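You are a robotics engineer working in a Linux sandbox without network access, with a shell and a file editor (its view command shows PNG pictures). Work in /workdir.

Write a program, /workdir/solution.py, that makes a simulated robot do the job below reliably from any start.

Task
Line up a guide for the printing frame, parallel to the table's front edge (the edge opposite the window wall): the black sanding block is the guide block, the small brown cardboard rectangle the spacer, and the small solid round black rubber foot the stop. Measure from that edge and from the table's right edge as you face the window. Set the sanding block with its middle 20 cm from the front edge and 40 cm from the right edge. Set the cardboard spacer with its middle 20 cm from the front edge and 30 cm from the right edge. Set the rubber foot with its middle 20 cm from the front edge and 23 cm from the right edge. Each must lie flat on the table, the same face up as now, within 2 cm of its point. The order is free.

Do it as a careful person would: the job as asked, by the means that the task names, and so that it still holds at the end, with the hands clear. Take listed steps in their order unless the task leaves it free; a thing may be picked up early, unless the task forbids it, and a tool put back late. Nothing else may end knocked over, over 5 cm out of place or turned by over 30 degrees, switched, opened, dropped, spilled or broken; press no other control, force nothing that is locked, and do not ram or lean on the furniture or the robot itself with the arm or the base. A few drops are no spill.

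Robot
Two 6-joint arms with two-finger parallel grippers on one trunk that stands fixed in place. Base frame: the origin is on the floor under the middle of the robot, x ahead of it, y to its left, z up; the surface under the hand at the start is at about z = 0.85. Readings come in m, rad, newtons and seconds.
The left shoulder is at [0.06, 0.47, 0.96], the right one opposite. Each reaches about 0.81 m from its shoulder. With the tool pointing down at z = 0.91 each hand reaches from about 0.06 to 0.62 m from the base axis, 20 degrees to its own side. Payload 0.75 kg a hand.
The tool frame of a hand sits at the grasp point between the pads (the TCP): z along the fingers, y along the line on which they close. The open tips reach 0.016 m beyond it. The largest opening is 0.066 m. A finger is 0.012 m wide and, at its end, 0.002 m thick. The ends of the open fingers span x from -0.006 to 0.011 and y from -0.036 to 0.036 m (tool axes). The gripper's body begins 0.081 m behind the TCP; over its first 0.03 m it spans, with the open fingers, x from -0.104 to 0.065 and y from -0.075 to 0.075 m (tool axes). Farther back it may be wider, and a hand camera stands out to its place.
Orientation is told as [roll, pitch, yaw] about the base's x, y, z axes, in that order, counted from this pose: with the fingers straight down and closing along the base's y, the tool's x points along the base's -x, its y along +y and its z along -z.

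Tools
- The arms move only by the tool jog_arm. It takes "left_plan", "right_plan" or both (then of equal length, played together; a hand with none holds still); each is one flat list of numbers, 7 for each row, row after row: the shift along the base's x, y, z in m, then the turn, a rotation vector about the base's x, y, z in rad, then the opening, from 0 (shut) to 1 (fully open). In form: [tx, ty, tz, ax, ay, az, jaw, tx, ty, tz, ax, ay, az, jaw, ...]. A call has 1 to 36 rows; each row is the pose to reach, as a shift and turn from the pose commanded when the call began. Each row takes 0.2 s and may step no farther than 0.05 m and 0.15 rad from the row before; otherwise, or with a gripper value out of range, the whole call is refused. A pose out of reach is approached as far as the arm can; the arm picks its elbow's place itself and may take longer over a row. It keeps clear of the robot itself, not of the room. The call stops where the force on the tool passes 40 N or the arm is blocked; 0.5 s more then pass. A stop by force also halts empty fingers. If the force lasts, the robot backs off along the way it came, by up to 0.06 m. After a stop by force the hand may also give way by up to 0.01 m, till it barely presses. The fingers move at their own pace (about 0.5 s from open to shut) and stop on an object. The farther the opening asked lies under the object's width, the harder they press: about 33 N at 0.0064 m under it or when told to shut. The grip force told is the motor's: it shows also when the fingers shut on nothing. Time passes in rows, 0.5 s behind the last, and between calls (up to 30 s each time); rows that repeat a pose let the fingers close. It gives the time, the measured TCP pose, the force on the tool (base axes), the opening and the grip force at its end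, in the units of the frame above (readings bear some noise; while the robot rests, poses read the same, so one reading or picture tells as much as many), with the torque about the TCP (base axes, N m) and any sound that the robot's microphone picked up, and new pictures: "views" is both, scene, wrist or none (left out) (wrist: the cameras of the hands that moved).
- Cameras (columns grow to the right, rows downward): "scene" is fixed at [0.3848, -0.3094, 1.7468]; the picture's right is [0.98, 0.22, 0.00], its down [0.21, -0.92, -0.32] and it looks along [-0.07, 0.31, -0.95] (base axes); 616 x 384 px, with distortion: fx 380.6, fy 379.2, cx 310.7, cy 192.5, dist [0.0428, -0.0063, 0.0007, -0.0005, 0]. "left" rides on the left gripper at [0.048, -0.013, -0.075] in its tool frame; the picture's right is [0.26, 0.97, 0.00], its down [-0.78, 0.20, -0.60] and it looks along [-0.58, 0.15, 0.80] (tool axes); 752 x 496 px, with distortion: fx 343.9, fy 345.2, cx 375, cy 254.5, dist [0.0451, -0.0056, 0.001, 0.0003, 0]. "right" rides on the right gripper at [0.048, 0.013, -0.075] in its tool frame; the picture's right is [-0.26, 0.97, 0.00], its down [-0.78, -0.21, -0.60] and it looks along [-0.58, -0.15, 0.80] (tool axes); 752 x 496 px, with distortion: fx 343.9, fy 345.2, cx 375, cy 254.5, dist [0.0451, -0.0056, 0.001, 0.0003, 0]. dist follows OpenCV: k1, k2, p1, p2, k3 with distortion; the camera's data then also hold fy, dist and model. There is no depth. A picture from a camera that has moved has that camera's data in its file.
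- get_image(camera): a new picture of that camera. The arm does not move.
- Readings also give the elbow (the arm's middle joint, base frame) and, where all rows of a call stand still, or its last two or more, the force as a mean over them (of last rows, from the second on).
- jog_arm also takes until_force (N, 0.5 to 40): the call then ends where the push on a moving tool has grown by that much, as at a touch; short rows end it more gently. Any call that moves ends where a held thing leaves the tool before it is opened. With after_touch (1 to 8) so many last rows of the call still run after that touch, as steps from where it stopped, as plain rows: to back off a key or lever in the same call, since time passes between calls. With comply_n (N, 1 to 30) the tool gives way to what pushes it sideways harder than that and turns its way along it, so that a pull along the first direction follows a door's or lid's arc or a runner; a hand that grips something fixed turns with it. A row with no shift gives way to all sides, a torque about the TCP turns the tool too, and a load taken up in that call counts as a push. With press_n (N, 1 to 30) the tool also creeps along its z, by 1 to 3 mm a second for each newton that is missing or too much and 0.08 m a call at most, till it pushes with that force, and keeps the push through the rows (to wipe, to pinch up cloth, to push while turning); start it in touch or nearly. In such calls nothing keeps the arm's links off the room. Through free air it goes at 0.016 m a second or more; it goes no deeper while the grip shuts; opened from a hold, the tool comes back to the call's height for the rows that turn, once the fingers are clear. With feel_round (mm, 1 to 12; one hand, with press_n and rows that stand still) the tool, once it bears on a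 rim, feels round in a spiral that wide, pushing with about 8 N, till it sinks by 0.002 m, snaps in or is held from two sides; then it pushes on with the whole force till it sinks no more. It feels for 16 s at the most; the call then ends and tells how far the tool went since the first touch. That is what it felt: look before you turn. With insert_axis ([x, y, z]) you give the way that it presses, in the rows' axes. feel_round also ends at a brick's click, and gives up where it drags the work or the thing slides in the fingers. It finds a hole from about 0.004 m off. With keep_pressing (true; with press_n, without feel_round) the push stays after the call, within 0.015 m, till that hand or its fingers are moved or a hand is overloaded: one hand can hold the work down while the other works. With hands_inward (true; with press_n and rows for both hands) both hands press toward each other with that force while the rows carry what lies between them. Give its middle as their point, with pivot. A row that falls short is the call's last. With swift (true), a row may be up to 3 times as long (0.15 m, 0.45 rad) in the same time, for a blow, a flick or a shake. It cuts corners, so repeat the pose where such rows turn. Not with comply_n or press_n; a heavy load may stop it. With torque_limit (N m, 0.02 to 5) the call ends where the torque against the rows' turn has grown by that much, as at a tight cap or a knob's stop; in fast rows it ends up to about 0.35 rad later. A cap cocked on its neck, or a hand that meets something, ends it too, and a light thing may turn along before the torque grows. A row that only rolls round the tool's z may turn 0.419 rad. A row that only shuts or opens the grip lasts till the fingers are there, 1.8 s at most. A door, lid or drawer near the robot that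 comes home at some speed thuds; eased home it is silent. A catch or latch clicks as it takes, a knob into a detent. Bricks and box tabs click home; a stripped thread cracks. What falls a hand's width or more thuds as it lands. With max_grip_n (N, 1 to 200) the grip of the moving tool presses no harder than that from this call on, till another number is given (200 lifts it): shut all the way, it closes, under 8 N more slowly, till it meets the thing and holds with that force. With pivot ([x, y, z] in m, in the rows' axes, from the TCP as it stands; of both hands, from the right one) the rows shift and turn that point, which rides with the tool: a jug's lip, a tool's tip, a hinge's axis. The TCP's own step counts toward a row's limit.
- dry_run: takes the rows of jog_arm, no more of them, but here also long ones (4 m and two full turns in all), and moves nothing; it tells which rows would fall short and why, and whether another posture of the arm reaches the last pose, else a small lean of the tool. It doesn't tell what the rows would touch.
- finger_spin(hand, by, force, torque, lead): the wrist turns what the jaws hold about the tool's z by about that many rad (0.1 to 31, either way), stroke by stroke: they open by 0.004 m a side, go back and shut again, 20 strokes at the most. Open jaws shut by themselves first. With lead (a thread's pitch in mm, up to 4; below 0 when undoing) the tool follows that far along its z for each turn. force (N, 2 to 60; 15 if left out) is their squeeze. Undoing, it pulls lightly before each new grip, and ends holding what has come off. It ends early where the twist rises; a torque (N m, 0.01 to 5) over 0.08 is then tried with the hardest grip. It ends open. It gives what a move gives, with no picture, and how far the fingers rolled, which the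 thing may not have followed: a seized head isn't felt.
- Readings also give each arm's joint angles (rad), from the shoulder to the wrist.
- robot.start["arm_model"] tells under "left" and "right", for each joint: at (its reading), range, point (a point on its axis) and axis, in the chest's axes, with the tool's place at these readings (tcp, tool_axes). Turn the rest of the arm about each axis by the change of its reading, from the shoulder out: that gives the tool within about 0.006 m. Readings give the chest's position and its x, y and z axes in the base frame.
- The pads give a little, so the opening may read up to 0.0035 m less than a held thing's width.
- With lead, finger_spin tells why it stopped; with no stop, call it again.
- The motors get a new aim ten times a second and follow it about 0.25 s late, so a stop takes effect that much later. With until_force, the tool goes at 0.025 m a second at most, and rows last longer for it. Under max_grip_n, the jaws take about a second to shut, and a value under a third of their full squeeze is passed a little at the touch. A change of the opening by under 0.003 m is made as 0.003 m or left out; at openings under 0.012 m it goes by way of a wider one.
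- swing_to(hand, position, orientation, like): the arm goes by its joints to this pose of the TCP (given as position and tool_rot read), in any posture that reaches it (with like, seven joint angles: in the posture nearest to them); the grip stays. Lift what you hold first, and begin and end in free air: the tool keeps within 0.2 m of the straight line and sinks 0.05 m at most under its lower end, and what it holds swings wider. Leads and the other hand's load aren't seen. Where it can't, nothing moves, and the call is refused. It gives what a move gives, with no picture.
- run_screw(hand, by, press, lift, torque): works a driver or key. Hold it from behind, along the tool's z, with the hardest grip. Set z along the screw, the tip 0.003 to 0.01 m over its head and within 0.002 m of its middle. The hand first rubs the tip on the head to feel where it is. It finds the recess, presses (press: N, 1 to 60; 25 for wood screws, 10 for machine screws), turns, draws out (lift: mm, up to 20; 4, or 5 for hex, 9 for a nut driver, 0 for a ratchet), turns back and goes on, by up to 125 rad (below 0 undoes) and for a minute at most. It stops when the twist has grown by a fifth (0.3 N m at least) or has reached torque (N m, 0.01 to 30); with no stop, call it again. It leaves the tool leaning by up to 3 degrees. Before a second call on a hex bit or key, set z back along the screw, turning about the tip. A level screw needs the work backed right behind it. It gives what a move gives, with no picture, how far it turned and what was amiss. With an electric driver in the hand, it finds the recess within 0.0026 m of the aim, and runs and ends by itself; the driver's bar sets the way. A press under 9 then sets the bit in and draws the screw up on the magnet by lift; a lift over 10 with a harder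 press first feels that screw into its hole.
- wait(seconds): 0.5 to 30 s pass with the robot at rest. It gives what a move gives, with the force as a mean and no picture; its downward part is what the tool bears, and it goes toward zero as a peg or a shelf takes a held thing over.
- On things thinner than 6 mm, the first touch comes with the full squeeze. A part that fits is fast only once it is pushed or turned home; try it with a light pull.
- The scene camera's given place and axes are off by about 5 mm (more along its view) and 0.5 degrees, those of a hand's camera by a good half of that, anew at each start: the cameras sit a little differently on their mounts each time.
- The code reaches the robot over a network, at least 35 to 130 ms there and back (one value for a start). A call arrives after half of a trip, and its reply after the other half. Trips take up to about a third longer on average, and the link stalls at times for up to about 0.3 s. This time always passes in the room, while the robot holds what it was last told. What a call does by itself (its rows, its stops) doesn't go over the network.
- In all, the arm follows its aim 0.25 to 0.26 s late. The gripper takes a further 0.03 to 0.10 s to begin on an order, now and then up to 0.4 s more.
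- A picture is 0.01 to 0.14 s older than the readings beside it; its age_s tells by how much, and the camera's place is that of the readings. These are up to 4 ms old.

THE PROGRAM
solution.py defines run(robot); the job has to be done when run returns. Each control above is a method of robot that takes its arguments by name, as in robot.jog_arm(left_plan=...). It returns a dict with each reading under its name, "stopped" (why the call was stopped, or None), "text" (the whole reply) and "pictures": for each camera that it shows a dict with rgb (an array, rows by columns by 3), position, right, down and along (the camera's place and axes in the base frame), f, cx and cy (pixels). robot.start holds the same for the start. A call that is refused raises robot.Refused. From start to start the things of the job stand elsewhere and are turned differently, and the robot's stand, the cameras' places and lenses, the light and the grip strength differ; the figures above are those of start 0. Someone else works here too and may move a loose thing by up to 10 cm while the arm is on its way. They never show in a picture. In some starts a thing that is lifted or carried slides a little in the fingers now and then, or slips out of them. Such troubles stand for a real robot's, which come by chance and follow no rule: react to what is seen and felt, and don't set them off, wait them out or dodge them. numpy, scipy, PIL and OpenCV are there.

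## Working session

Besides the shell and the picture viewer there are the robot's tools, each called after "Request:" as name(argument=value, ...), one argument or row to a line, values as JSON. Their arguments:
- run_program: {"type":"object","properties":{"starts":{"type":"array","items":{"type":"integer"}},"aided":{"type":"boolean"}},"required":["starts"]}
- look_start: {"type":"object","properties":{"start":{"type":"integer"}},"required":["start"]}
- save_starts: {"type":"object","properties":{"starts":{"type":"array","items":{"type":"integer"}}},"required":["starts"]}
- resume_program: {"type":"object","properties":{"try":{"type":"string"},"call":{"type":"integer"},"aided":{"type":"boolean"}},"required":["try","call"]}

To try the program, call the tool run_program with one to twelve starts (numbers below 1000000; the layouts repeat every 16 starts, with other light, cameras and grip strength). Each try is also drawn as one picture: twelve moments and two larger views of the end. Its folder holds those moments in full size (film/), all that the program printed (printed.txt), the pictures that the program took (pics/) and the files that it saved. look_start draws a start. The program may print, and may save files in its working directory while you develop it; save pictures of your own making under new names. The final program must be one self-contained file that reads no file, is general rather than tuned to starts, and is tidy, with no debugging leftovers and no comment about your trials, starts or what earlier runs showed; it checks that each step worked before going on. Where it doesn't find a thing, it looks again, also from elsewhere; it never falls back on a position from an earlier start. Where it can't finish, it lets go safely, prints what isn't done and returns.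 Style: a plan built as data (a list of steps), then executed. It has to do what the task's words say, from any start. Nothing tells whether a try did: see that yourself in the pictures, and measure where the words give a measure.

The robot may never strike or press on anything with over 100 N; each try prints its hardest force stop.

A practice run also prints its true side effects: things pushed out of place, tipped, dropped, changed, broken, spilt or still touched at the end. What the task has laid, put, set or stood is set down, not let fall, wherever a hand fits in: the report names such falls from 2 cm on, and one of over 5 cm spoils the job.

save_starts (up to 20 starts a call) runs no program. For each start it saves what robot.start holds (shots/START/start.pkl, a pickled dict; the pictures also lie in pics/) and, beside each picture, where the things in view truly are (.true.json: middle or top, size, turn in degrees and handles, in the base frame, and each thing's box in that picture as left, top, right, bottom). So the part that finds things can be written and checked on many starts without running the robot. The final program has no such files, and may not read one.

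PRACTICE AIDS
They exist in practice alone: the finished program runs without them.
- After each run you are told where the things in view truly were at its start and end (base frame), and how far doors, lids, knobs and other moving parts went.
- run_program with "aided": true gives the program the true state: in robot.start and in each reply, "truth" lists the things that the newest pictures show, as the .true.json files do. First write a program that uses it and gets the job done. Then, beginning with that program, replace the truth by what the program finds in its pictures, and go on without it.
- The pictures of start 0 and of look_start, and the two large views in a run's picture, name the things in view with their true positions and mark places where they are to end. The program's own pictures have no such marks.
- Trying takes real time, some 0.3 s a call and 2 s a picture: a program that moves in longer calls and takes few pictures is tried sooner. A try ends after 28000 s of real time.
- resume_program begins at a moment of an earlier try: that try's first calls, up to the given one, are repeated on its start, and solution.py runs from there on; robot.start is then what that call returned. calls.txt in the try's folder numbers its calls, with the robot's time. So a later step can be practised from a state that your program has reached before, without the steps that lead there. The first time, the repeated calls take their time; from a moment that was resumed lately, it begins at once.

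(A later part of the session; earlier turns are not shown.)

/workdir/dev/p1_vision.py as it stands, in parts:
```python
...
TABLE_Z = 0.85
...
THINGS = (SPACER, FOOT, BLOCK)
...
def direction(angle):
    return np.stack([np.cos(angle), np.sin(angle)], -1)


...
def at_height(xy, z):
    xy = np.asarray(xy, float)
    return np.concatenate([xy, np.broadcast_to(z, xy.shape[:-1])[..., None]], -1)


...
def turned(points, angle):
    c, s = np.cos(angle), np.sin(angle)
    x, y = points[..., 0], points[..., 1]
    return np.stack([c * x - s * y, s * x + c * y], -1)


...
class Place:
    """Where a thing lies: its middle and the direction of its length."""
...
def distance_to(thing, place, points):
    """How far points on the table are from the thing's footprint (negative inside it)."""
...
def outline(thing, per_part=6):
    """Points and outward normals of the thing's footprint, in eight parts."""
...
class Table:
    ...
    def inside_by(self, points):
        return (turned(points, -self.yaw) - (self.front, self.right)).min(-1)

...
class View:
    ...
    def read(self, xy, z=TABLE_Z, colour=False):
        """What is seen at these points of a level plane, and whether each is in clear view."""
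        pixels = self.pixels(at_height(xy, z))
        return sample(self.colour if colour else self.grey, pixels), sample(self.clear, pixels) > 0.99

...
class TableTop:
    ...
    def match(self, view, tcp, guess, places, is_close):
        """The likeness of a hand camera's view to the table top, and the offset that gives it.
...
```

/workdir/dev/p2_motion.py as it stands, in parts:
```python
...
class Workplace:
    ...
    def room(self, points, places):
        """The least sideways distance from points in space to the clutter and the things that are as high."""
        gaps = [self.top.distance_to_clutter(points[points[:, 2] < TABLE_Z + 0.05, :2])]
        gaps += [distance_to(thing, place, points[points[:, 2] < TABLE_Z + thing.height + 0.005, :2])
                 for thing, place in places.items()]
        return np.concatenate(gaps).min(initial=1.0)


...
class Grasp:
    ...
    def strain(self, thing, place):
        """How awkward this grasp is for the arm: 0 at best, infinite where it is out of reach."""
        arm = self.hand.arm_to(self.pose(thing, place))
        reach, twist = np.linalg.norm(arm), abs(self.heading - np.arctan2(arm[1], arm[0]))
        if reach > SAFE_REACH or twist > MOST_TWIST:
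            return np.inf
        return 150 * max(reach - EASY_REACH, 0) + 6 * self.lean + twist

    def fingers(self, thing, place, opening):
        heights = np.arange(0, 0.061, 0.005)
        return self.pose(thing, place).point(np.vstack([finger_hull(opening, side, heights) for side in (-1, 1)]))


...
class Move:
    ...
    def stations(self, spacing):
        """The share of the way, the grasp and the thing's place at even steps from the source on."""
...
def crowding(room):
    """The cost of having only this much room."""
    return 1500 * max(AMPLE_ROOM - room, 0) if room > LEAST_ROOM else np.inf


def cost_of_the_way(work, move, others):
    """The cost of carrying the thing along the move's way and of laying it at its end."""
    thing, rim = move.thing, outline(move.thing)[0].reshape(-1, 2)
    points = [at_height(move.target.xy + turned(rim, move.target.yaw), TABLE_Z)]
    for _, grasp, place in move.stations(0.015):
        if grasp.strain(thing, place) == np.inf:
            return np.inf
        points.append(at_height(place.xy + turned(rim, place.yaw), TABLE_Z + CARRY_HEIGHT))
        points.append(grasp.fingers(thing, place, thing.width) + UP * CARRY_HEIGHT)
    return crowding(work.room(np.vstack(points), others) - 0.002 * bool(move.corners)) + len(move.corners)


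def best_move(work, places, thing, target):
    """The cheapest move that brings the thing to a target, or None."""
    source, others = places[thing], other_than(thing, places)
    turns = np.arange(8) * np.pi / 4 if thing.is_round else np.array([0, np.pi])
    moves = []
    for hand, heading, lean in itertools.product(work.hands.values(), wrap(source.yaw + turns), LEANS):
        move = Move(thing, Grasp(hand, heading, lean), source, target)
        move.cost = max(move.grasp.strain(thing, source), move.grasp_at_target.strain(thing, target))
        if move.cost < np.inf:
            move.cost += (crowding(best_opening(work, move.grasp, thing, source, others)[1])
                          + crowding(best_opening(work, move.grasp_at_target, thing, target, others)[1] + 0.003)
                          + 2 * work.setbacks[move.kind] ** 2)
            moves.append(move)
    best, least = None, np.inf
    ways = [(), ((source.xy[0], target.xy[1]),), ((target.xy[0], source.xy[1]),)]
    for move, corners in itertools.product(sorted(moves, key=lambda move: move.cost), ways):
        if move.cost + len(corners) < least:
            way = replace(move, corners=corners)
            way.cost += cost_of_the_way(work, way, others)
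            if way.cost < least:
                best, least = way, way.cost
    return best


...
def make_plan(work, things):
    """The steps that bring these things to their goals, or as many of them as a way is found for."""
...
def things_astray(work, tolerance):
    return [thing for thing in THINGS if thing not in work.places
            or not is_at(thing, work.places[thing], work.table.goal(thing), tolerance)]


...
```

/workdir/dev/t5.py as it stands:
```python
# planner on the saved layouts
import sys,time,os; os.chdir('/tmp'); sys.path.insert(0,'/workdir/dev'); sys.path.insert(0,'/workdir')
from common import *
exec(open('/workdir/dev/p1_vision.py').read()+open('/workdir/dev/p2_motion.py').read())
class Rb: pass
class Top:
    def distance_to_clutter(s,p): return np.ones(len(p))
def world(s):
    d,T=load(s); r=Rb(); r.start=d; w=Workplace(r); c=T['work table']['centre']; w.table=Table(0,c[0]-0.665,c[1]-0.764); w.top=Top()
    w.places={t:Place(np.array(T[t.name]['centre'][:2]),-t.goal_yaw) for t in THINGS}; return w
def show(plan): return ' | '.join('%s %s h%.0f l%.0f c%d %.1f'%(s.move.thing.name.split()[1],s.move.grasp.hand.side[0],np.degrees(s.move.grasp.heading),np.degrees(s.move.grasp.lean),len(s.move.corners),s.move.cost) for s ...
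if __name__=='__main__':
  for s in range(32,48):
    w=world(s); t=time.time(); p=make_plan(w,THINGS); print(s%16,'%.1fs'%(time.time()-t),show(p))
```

Request:
run_program(
  starts=[1,4,5,6,9,10,53,36,70,84,108,112],
  aided=true,
)

```text
start 1: the program ran to its end; ended at 239 s after 163 calls; force stops 0; side effects: none; picture: runs/010_start1/film.png
truly, at the start (base frame, m): sanding block middle [0.266, 0.292, 0.87], turned -90.0 degrees; work table middle [0.865, 0.504, 0.425], turned -90.0 degrees; cardboard spacer middle [0.276, 0.099, 0.852], turned -90.0 degrees; rubber foot middle [0.248, -0.159, 0.856], turned 60.0 degrees; printing screen middle [0.7, 0.027, 0.859], turned -77.0 degrees; squeegee middle [0.544, 0.549, 0.861], turned -86.0 degrees; clear tape strip middle [0.725, -0.073, 0.852], its own corners [[0.605, -0.077, 0.852], [0.616, -0.124, 0.852], [0.845, -0.068, 0.852], [0.834, -0.021, 0.852]], 100% lying open
truly, at the end (base frame, m): sanding block middle [0.397, 0.129, 0.87], turned -89.0 degrees; work table middle [0.865, 0.504, 0.425], turned -90.0 degrees; cardboard spacer middle [0.395, 0.033, 0.852], turned -89.0 degrees; rubber foot middle [0.398, -0.034, 0.856], turned 58.0 degrees

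start 4: the program ran to its end; ended at 227 s after 158 calls; force stops 0; side effects: none; picture: runs/010_start4/film.png
truly, at the start (base frame, m): sanding block middle [0.27, 0.137, 0.87], turned -90.0 degrees; work table middle [0.865, 0.454, 0.425], turned -90.0 degrees; cardboard spacer middle [0.28, -0.062, 0.852], turned -90.0 degrees; rubber foot middle [0.261, -0.238, 0.856], turned 16.0 degrees; clear tape strip middle [0.725, -0.122, 0.852], its own corners [[0.605, -0.127, 0.852], [0.616, -0.174, 0.852], [0.845, -0.118, 0.852], [0.834, -0.071, 0.852]], 100% lying open; printing screen middle [0.7, -0.022, 0.859], turned -77.0 degrees
truly, at the end (base frame, m): sanding block middle [0.403, 0.087, 0.87], turned -91.0 degrees; work table middle [0.865, 0.454, 0.425], turned -90.0 degrees; cardboard spacer middle [0.404, -0.01, 0.852], turned -90.0 degrees; rubber foot middle [0.401, -0.078, 0.856], turned 17.0 degrees; squeegee middle [0.544, 0.5, 0.861], turned -86.0 degrees

start 5: the program ran to its end; ended at 271 s after 190 calls; force stops 0; side effects: none; picture: runs/010_start5/film.png
truly, at the start (base frame, m): sanding block middle [0.265, 0.112, 0.87], turned -90.0 degrees; work table middle [0.865, 0.404, 0.425], turned -90.0 degrees; cardboard spacer middle [0.278, 0.019, 0.852], turned -90.0 degrees; rubber foot middle [0.283, -0.189, 0.856], turned 110.0 degrees; printing screen middle [0.7, -0.072, 0.859], turned -77.0 degrees; squeegee middle [0.544, 0.45, 0.861], turned -86.0 degrees; clear tape strip middle [0.725, -0.172, 0.852], its own corners [[0.605, -0.177, 0.852], [0.616, -0.224, 0.852], [0.845, -0.168, 0.852], [0.834, -0.121, 0.852]], 100% lying open
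truly, at the end (base frame, m): sanding block middle [0.397, 0.032, 0.87], turned -93.0 degrees; work table middle [0.865, 0.404, 0.425], turned -90.0 degrees; cardboard spacer middle [0.396, -0.063, 0.852], turned -90.0 degrees; rubber foot middle [0.397, -0.132, 0.856], turned 110.0 degrees; squeegee middle [0.544, 0.45, 0.861], turned -86.0 degrees; long tape strip middle [0.539, 0.735, 0.857], its own corners [[0.509, 0.873, 0.86], [0.522, 0.599, 0.883], [0.569, 0.599, 0.874], [0.557, 0.875, 0.864]], 100% lying open; short tape strip middle [0.596, 0.67, 0.855], its own corners [[0.587, 0.726, 0.851], [0.582, 0.617, 0.866], [0.606, 0.616, 0.863], [0.611, 0.724, 0.852]], 100% lying open; release paper middle [0.585, 0.735, 0.859], its own corners [[0.495, 0.886, 0.863], [0.509, 0.584, 0.893], [0.676, 0.584, 0.862], [0.662, 0.887, 0.887]], 100% lying open; short tape strip middle [0.638, 0.67, 0.852], its own corners [[0.618, 0.723, 0.852], [0.636, 0.615, 0.86], [0.659, 0.618, 0.857], [0.641, 0.726, 0.852]], 100% lying open
Planning anew: the fingers missed the cardboard spacer

start 6: the program ran to its end; ended at 208 s after 150 calls; force stops 0; side effects: none; picture: runs/010_start6/film.png
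truly, at the start (base frame, m): sanding block middle [0.285, 0.094, 0.87], turned -90.0 degrees; work table middle [0.865, 0.454, 0.425], turned -90.0 degrees; cardboard spacer middle [0.29, -0.021, 0.852], turned -90.0 degrees; rubber foot middle [0.268, -0.121, 0.856], turned 4.0 degrees
truly, at the end (base frame, m): sanding block middle [0.397, 0.085, 0.87], turned -90.0 degrees; work table middle [0.865, 0.454, 0.425], turned -90.0 degrees; cardboard spacer middle [0.399, -0.014, 0.852], turned -89.0 degrees; rubber foot middle [0.4, -0.083, 0.856], turned 3.0 degrees; squeegee middle [0.544, 0.5, 0.861], turned -86.0 degrees

start 9: the program ran to its end; ended at 212 s after 155 calls; force stops 0; side effects: none; picture: runs/010_start9/film.png
truly, at the start (base frame, m): sanding block middle [0.28, 0.092, 0.87], turned -90.0 degrees; work table middle [0.865, 0.454, 0.425], turned -90.0 degrees; cardboard spacer middle [0.298, -0.003, 0.852], turned -90.0 degrees; rubber foot middle [0.301, -0.096, 0.856], turned 23.0 degrees; printing screen middle [0.7, -0.023, 0.859], turned -77.0 degrees; clear tape strip middle [0.725, -0.123, 0.852], its own corners [[0.605, -0.127, 0.852], [0.616, -0.174, 0.852], [0.845, -0.118, 0.852], [0.834, -0.071, 0.852]], 100% lying open
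truly, at the end (base frame, m): sanding block middle [0.401, 0.086, 0.87], turned -92.0 degrees; work table middle [0.865, 0.454, 0.425], turned -90.0 degrees; cardboard spacer middle [0.4, -0.01, 0.852], turned -90.0 degrees; rubber foot middle [0.401, -0.081, 0.856], turned 23.0 degrees; squeegee middle [0.544, 0.499, 0.861], turned -86.0 degrees

start 10: the program ran to its end; ended at 265 s after 193 calls; force stops 0; side effects: none; picture: runs/010_start10/film.png
truly, at the start (base frame, m): sanding block middle [0.276, 0.312, 0.87], turned -90.0 degrees; work table middle [0.865, 0.504, 0.425], turned -90.0 degrees; cardboard spacer middle [0.254, 0.072, 0.852], turned -90.0 degrees; rubber foot middle [0.284, -0.003, 0.856], turned -102.0 degrees; squeegee middle [0.544, 0.55, 0.861], turned -86.0 degrees; cloth tape roll middle [0.705, 0.485, 0.874], turned -90.0 degrees; printing screen middle [0.7, 0.028, 0.859], turned -77.0 degrees; clear tape strip middle [0.725, -0.072, 0.852], its own corners [[0.605, -0.077, 0.852], [0.616, -0.124, 0.852], [0.845, -0.068, 0.852], [0.834, -0.021, 0.852]], 100% lying open
truly, at the end (base frame, m): sanding block middle [0.399, 0.133, 0.87], turned -91.0 degrees; work table middle [0.865, 0.504, 0.425], turned -90.0 degrees; cardboard spacer middle [0.399, 0.038, 0.852], turned -92.0 degrees; rubber foot middle [0.406, -0.031, 0.856], turned -105.0 degrees
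Planning anew: the fingers missed the cardboard spacer

start 53: the program ran to its end; ended at 229 s after 162 calls; force stops 0; side effects: none; picture: runs/010_start53/film.png
truly, at the start (base frame, m): sanding block middle [0.265, 0.112, 0.87], turned -90.0 degrees; work table middle [0.865, 0.404, 0.425], turned -90.0 degrees; cardboard spacer middle [0.278, 0.019, 0.852], turned -90.0 degrees; rubber foot middle [0.283, -0.189, 0.856], turned 110.0 degrees; printing screen middle [0.7, -0.072, 0.859], turned -77.0 degrees
truly, at the end (base frame, m): sanding block middle [0.4, 0.04, 0.87], turned -89.0 degrees; work table middle [0.865, 0.404, 0.425], turned -90.0 degrees; cardboard spacer middle [0.402, -0.06, 0.852], turned -90.0 degrees; rubber foot middle [0.403, -0.13, 0.856], turned 111.0 degrees; squeegee middle [0.544, 0.45, 0.861], turned -86.0 degrees

start 36: the program ran to its end; ended at 218 s after 154 calls; force stops 0; side effects: none; picture: runs/010_start36/film.png
truly, at the start (base frame, m): sanding block middle [0.27, 0.137, 0.87], turned -90.0 degrees; work table middle [0.865, 0.454, 0.425], turned -90.0 degrees; cardboard spacer middle [0.28, -0.062, 0.852], turned -90.0 degrees; rubber foot middle [0.261, -0.238, 0.856], turned 16.0 degrees
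truly, at the end (base frame, m): sanding block middle [0.4, 0.089, 0.87], turned -89.0 degrees; work table middle [0.865, 0.454, 0.425], turned -90.0 degrees; cardboard spacer middle [0.4, -0.009, 0.852], turned -89.0 degrees; rubber foot middle [0.398, -0.08, 0.856], turned 17.0 degrees; squeegee middle [0.544, 0.499, 0.861], turned -86.0 degrees

start 70: the program ran to its end; ended at 260 s after 185 calls; force stops 0; side effects: none; picture: runs/010_start70/film.png
truly, at the start (base frame, m): sanding block middle [0.285, 0.094, 0.87], turned -90.0 degrees; work table middle [0.865, 0.454, 0.425], turned -90.0 degrees; cardboard spacer middle [0.29, -0.021, 0.852], turned -90.0 degrees; rubber foot middle [0.268, -0.121, 0.856], turned 4.0 degrees; squeegee middle [0.544, 0.5, 0.861], turned -86.0 degrees
truly, at the end (base frame, m): sanding block middle [0.399, 0.083, 0.87], turned -90.0 degrees; work table middle [0.865, 0.454, 0.425], turned -90.0 degrees; cardboard spacer middle [0.398, -0.015, 0.852], turned -89.0 degrees; rubber foot middle [0.398, -0.086, 0.856], turned 4.0 degrees; squeegee middle [0.544, 0.5, 0.861], turned -86.0 degrees
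Planning anew: the fingers missed the rubber foot

start 84: the program ran to its end; ended at 260 s after 188 calls; force stops 0; side effects: none; picture: runs/010_start84/film.png
truly, at the start (base frame, m): sanding block middle [0.27, 0.137, 0.87], turned -90.0 degrees; work table middle [0.865, 0.454, 0.425], turned -90.0 degrees; cardboard spacer middle [0.28, -0.062, 0.852], turned -90.0 degrees; rubber foot middle [0.261, -0.238, 0.856], turned 16.0 degrees; printing screen middle [0.7, -0.023, 0.859], turned -77.0 degrees
truly, at the end (base frame, m): sanding block middle [0.401, 0.085, 0.87], turned -90.0 degrees; work table middle [0.865, 0.454, 0.425], turned -90.0 degrees; cardboard spacer middle [0.402, -0.014, 0.852], turned -89.0 degrees; rubber foot middle [0.402, -0.081, 0.856], turned 17.0 degrees; squeegee middle [0.544, 0.499, 0.861], turned -86.0 degrees
Planning anew: the fingers missed the cardboard spacer

start 108: the program ran to its end; ended at 216 s after 155 calls; force stops 0; side effects: none; picture: runs/010_start108/film.png
truly, at the start (base frame, m): sanding block middle [0.3, 0.117, 0.87], turned -90.0 degrees; work table middle [0.865, 0.504, 0.425], turned -90.0 degrees; cardboard spacer middle [0.286, -0.081, 0.852], turned -90.0 degrees; rubber foot middle [0.315, -0.166, 0.856], turned 60.0 degrees; printing screen middle [0.7, 0.027, 0.859], turned -77.0 degrees
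truly, at the end (base frame, m): sanding block middle [0.398, 0.129, 0.87], turned -91.0 degrees; work table middle [0.865, 0.504, 0.425], turned -90.0 degrees; cardboard spacer middle [0.397, 0.032, 0.852], turned -90.0 degrees; rubber foot middle [0.399, -0.037, 0.856], turned 61.0 degrees; squeegee middle [0.544, 0.549, 0.861], turned -86.0 degrees

start 112: the program ran to its end; ended at 264 s after 184 calls; force stops 0; side effects: none; picture: runs/010_start112/film.png
truly, at the start (base frame, m): sanding block middle [0.335, 0.047, 0.87], turned -90.0 degrees; work table middle [0.915, 0.404, 0.425], turned -90.0 degrees; cardboard spacer middle [0.345, -0.045, 0.852], turned -90.0 degrees; rubber foot middle [0.361, -0.325, 0.856], turned 51.0 degrees
truly, at the end (base frame, m): sanding block middle [0.449, 0.035, 0.87], turned -90.0 degrees; work table middle [0.915, 0.404, 0.425], turned -90.0 degrees; cardboard spacer middle [0.449, -0.062, 0.852], turned -89.0 degrees; rubber foot middle [0.45, -0.13, 0.856], turned 51.0 degrees; squeegee middle [0.594, 0.449, 0.861], turned -86.0 degrees
Planning anew: the fingers missed the sanding block
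```

```bash
cd /workdir; python dev/summ.py 010 | cut -c1-260; for s in 5 10 70 84 112; do echo "-- $s"; n=$(grep -n FAILED runs/010_start$s/trace.txt | head -1 | cut -d: -f1); head -$n runs/010_start$s/trace.txt | grep truth | tail -1 | sed 's/array//g'; tail -n +$n runs/010_start$s/trace.txt | grep truth | head -1| sed 's/array//g'; done
```

```text
   1 like 0.80 moves 3 true [-5. -7.] [-2. -4.] [ -3. -11.] seen [1. 1.] [2. 1.] [3. 0.] left [-1. -1. -1.  2. -0. -1.] l[ 0.9  0.1 -2.4] r[  1.   -1.3 -14.8] Fmax 16
   4 like 0.73 moves 3 true [4. 0.] [1. 2.] [ 3. -3.] seen [3. 0.] [-1.  3.] [ 2. -4.] left [0. 1. 2. 2. 0. 4.] r[-4.6  2.  -0.7] l[-2.1 -1.8 -4.8] Fmax 16
   5 like 0.73 moves 4 true [-4. -3.] [-3. -2.] [-3. -8.] seen [-1.  1.] [0. 2.] [-3.  0.] left [-1. -2. -0.  6.  0. -2. -0.] r[-1.9 -2.  -4.2] l[-2.3  2.5 -4.2] Fmax 16
        FAILED the fingers missed the cardboard spacer
   6 like 0.59 moves 3 true [-1. -4.] [ 0. -3.] [-3. -5.] seen [0. 0.] [-0.  2.] [-2. -1.] left [ 5.  3.  5.  4. -0.  1.] r[ 0.9 -0.   4.1] l[-3.2 -1.2  1.2] Fmax 17
   9 like 0.71 moves 3 true [0. 0.] [ 1. -1.] [ 1. -4.] seen [-3.  1.] [-1.  1.] [-2. -1.] left [ 2.  3.  1. -1.  2.  2.] r[-1.9  2.5  5.6] l[ 1.2 -1.1  4. ] Fmax 17
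  10 like 0.73 moves 4 true [-1. -2.] [ 6. -1.] [-1. -7.] seen [-0. -1.] [ 5. -0.] [-1. -3.] left [-2. -2. -2.  1.  2.  1.  0.] l[ 1.1  0.7 -3.7] r[ 1.9  5.4 -7.9] Fmax 19
        FAILED the fingers missed the cardboard spacer
  36 like 0.62 moves 3 true [0. 1.] [-2. -0.] [ 0. -1.] seen [1. 1.] [-3.  2.] [ 5. -2.] left [ 4.  2.  3.  3.  1. -1.] r[-2.6 -2.4 -2.3] l[ 1.3 -1.1 -7.5] Fmax 24
  53 like 0.68 moves 3 true [2. 0.] [ 3. -0.] [ 0. -0.] seen [0. 0.] [1. 3.] [-2. -1.] left [ 1.  1. -2. -2. -0.  2.] r[-3.9 -1.5  8.4] l[-3.2  1.3  2.2] Fmax 24
  70 like 0.52 moves 4 true [-2. -5.] [-2. -6.] [-1. -7.] seen [-1.  1.] [-2. -2.] [0. 2.] left [4. 2. 4. 5. 1. 2. 0.] r[ 0.3 -1.4  3.6] l[ 0.4  1.1 -0.1] Fmax 20
        FAILED the fingers missed the rubber foot
  84 like 0.66 moves 4 true [ 2. -4.] [ 2. -1.] [ 1. -5.] seen [ 3. -0.] [2. 2.] [ 4. -1.] left [ 3.  3.  1.  3.  3.  1. -2.] r[-2.1  0.9 -1.4] l[ 0.   1.7 -5.2] Fmax 19
        FAILED the fingers missed the cardboard spacer
 108 like 0.67 moves 3 true [-3. -8.] [-1. -7.] [ -2. -11.] seen [ 2. -1.] [ 1. -1.] [-2. -0.] left [-2.  6. -2. -1.  0.  1.] r[ 3.7 -1.  -8.2] l[ 9.3 -1.7 -7.1] Fmax 22
 112 like 0.55 moves 4 true [-1. -2.] [ 0. -0.] [-1. -5.] seen [-0.  1.] [-4.  1.] [-0. -2.] left [ 1.  2.  1. -1. -2.  1.  3.] r[-1.   2.1  0.8] l[-3.9  1.5  1.3] Fmax 16
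        FAILED the fingers missed the sanding block
mean
[[-0.8 -2.8  0.4  0.4]
 [ 0.2 -1.9  0.1  1.1]
 [-0.8 -5.6  0.1 -1.1]]
sd
[[2.5 2.8 1.5 0.7]
 [2.5 2.5 2.4 1.6]
 [1.8 3.3 2.5 1.5]]
-- 5
      truth ('sandin', ([397.,  32., 870.]), -93.0, 0) ('cardbo', ([278.,  19., 852.]), -90.0, 0) ('rubber', ([ 397., -132.,  856.]), 110.0, 0)
      truth ('sandin', ([397.,  32., 870.]), -93.0, 0) ('cardbo', ([315., -13., 852.]), -90.0, 0) ('rubber', ([ 397., -132.,  856.]), 110.0, 0)
-- 10
      truth ('sandin', ([276., 312., 870.]), -90.0, 0) ('cardbo', ([254.,  72., 852.]), -90.0, 0) ('rubber', ([284.,  -3., 856.]), -102.0, 0)
      truth ('sandin', ([276., 312., 870.]), -90.0, 0) ('cardbo', ([259., 132., 852.]), -91.0, 0) ('rubber', ([284.,  -3., 856.]), -102.0, 0)
-- 70
      truth ('sandin', ([285.,  94., 870.]), -90.0, 0) ('cardbo', ([398., -15., 852.]), -89.0, 0) ('rubber', ([ 268., -121.,  856.]), 4.0, 0)
      truth ('sandin', ([285.,  94., 870.]), -90.0, 0) ('cardbo', ([398., -15., 852.]), -89.0, 0) ('rubber', ([ 238., -191.,  856.]), 4.0, 0)
-- 84
      truth ('sandin', ([270., 137., 870.]), -90.0, 0) ('cardbo', ([280., -62., 852.]), -90.0, 0) ('rubber', ([ 261., -238.,  856.]), 16.0, 0)
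      truth ('sandin', ([270., 137., 870.]), -90.0, 0) ('cardbo', ([ 291., -153.,  852.]), -89.0, 0) ('rubber', ([ 261., -238.,  856.]), 16.0, 0)
-- 112
      truth ('sandin', ([335.,  47., 870.]), -90.0, 0) ('cardbo', ([345., -45., 852.]), -90.0, 0) ('rubber', ([ 450., -130.,  856.]), 51.0, 0)
      truth ('sandin', ([402.,  41., 870.]), -86.0, 0) ('cardbo', ([345., -45., 852.]), -90.0, 0) ('rubber', ([ 450., -130.,  856.]), 51.0, 0)
```

```bash
cd /workdir; cat > dev/t6.py <<'E'
import glob,re,numpy as np,sys
np.set_printoptions(precision=1,suppress=True,linewidth=200)
R=[]
for d in sorted(sum([glob.glob('/workdir/runs/%s_start*'%a) for a in sys.argv[1:]],[])):
    T=open(d+'/trace.txt').read().replace('array','').split('\n'); s=int(d.split('start')[1])
    cal={}; hand=None; rows=[]
    for l in T:
        m=re.match(r'\s+\d+ t\s*[\d.]+ (\w) cmd',l)
        if m: hand=m[1]
        if 'MOUNT' in l: cal[l.split()[1][0]]=1
        if 'MATCH' in l and hand in cal:
            v=[np.array(x.split(),float) for x in re.findall(r'\[([^\]]*)\]',l)]; rows.append((hand,v[1],v[2]))
    def fit(shared):
        A=[];b=[]
        for h,sh,p in rows:
            k=(h=='l') and not shared
            A+= [[not k,0,k,0,p[0],-p[1]],[0,not k,0,k,p[1],p[0]]]; b+=list(sh[:2])
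        return np.linalg.lstsq(np.array(A,float),np.array(b),rcond=None)[0][4]*100
    front=0.25 if s%16 in(0,11) else 0.2; right={0:-.36,5:-.36,1:-.26,10:-.26,11:-.26,12:-.26,13:-.26}.get(s%16,-.31)
    get=lambda l:{n:np.array(v.split(','),float) for n,v in re.findall(r"'(\w+)', \(\[([^\]]*)\]",l)}
    seen=get([l for l in T if l.startswith('SURVEY')][-1]); P=get([l for l in T if 'truth' in l][-1])
    e={n:P[n][:2]-1000*np.array([front+.2,right+y])-seen[n] for n,y in(('cardbo',.3),('rubber',.23),('sandin',.4))}
    R.append([fit(0),fit(1),-e['cardbo'][1]/3,-e['sandin'][1]/4,-e['cardbo'][0]/2]); print(s,np.array(R[-1]))
R=np.array(R); print(R.mean(0),R.std(0)); np.set_printoptions(precision=2); print(np.corrcoef(R.T))
E
python dev/t6.py 010
```

```text
1 [1.6 2.7 2.6 2.8 2.8]
10 [-1.5 -0.4  0.4  0.9  0.3]
108 [0.5 1.7 2.4 2.7 2.5]
112 [0.9 1.7 0.9 0.8 0.4]
36 [ 0.9  1.7 -0.  -0.1  0.5]
4 [ 0.4  0.9  0.2 -0.2 -0.4]
5 [0.6 0.3 1.2 2.1 1.7]
53 [-1.3 -0.7  0.1 -0.3 -0.8]
6 [1.1 0.1 1.3 1.  0.7]
70 [2.3 1.8 2.  2.1 0.6]
84 [1.2 1.7 1.2 1.1 0.4]
9 [-1.7  2.6  0.5  0.7 -1.3]
[0.4 1.2 1.1 1.1 0.6] [1.2 1.1 0.9 1.  1.2]
[[1.   0.41 0.61 0.47 0.57]
 [0.41 1.   0.45 0.4  0.25]
 [0.61 0.45 1.   0.94 0.81]
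 [0.47 0.4  0.94 1.   0.83]
 [0.57 0.25 0.81 0.83 1.  ]]
```

```bash
cd /workdir; cat > dev/t7.py <<'E'
import glob,re,numpy as np,sys
for d in sorted(glob.glob('/workdir/runs/%s_start*'%sys.argv[1])):
    T=open(d+'/trace.txt').read().split('\n'); out=[]; z0=None; on=False
    for l in T:
        m=re.search(r'-> p \[([^\]]*)\]',l)
        if l.startswith('STEP carry'): on=True; z0=z; out.append([l.split()[-1]])
        elif l.startswith(('STEP','FAILED')): on=False
        if m:
            z=float(m[1].split()[2])
            if on: out[-1].append(int(round(z-z0)))
    print(d.split('_')[-1],*[' '.join(map(str,o)) for o in out],sep=' | ')
E
python dev/t7.py 010 | head -7
cd dev; python - <<'E'
s=open('p2_motion.py').read()
a=s.index("def cost_of_the_way"); b=s.index("def best_move")
s=s[:a]+'''def cost_of_the_way(work, move, others):
    """The cost of the move's way. It goes round even flat things, lest the load slip out onto one."""
    thing, rim = move.thing, outline(move.thing)[0].reshape(-1, 2)
    points = []
    for _, grasp, place in move.stations(0.015):
        if grasp.strain(thing, place) == np.inf:
            return np.inf
        points += [at_height(place.xy + turned(rim, place.yaw), TABLE_Z), grasp.fingers(thing, place, thing.width)]
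    return crowding(work.room(np.vstack(points), others)) + len(move.corners)


'''+s[b:]
open('p2_motion.py','w').write(s)
E
cat > t8.py <<'E'
import sys; sys.path.insert(0,'/workdir/dev')
from t5 import *
rng=np.random.default_rng(int(sys.argv[1])); W={s:world(s) for s in range(32,48)}; P0={s:dict(W[s].places) for s in W}
bad=0;n=0;stops=0;tm=0
while n<int(sys.argv[2]):
    s=rng.integers(32,48); w=W[s]; w.places=dict(P0[s])
    plan=make_plan(w,THINGS); k=rng.integers(0,4)
    for st in plan[::6][:k]: w.places[st.move.thing]=st.move.target
    th=plan[::6][k].move.thing if k<3 and rng.random()<0.7 else THINGS[rng.integers(3)]
    p=Place(w.places[th].xy+rng.uniform(0.03,0.1)*direction(rng.uniform(0,7)),w.places[th].yaw+rng.normal()*0.15)
    pts=p.xy+turned(outline(th)[0].reshape(-1,2),p.yaw)
    if w.table.inside_by(pts).min()<0 or min(distance_to(o,q,pts).min() for o,q in w.places.items() if o is not th)<0.002: continue
    w.places[th]=p; n+=1; t=time.time(); todo=things_astray(w,0.007); P1=dict(w.places); text=''
    for r in range(3):
        plan=make_plan(w,things_astray(w,0.007)); text+=' || '+show(plan)
        for st in plan[::6]: w.places[st.move.thing]=st.move.target
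        if not things_astray(w,0.007) or not plan: break
    dt=time.time()-t; tm=max(tm,dt); stops+=text.count('|')-2*(r+1)+r+1>len(todo)
    if things_astray(w,0.007) or r or dt>15:
        bad+=bool(things_astray(w,0.007)); print('FAIL' if things_astray(w,0.007) else 'slow',s%16,k,th.name,[(t.name[:4],(q.xy*1000).round().tolist(),round(np.degrees(q.yaw))) for t,q in P1.items()],'%.0fs'%dt,text,flush=True)
print('n',n,'bad',bad,'with stop',stops,'max time %.0f'%tm)
E
timeout 500 python t8.py 1 150 > /tmp/a1.txt 2>&1 & timeout 500 python t8.py 2 150 > /tmp/a2.txt 2>&1; wait; cat /tmp/a1.txt /tmp/a2.txt | cut -c1-260
```

```text
start1 | spacer 1 2 2 8 21 11 9 11 10 10 10 | foot 0 1 3 7 21 10 12 9 11 10 10 10 11 11 | block 1 3 7 16 10 11 11 11 10 8 10 12 10 10
start10 | spacer 0 1 4 23 14 10 13 10 8 11 11 10 | foot 0 1 2 2 4 10 12 19 17 10 10 11 10 | block 0 1 9 18 10 10 10 10 11 10 10 11 10 11
start108 | spacer 0 1 1 4 6 26 11 12 11 11 12 11 10 11 | foot 0 0 2 7 24 10 11 10 11 10 10 10 | block 1 1 2 4 16 19 8 11 9
start112 | foot 0 3 7 21 11 11 10 12 12 10 11 13 12 12 | block 0 1 2 2 4 26 14 12 | spacer 0 0 4 17 16 11 8 9 10
start36 | spacer 2 2 2 5 22 17 12 12 11 12 13 | foot 1 2 6 19 12 11 10 11 9 11 12 11 11 11 | block 0 0 3 5 24 10 12 12 11 15 12
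start4 | spacer 0 2 2 5 20 15 10 9 11 11 9 | foot 0 3 9 18 11 11 11 12 12 11 10 11 11 12 | block 0 2 3 5 19 16 10 12 10 9 11 9
start5 | foot 0 1 6 23 11 11 9 12 10 11 | block 0 1 2 6 26 10 11 10 10 11 10 9 | spacer 0 3 3 3 4 5 14 13 11 22 13 9 9
FAIL 0 3 cardboard spacer [('card', [503.0, -25.0], -23), ('rubb', [450.0, -130.0], 0), ('sand', [450.0, 40.0], 90)] 5s  || 
FAIL 0 2 sanding block [('card', [345.0, -45.0], 0), ('rubb', [450.0, -130.0], 0), ('sand', [530.0, -14.0], 99)] 12s  || spacer r h0 l24 c0 3.6 || 
FAIL 12 3 cardboard spacer [('card', [477.0, -19.0], -13), ('rubb', [400.0, -30.0], 0), ('sand', [400.0, 140.0], 90)] 6s  || 
n 150 bad 3 with stop 8 max time 12
FAIL 0 3 sanding block [('card', [450.0, -60.0], 0), ('rubb', [450.0, -130.0], 0), ('sand', [543.0, 64.0], 94)] 4s  || 
n 150 bad 1 with stop 3 max time 4
```

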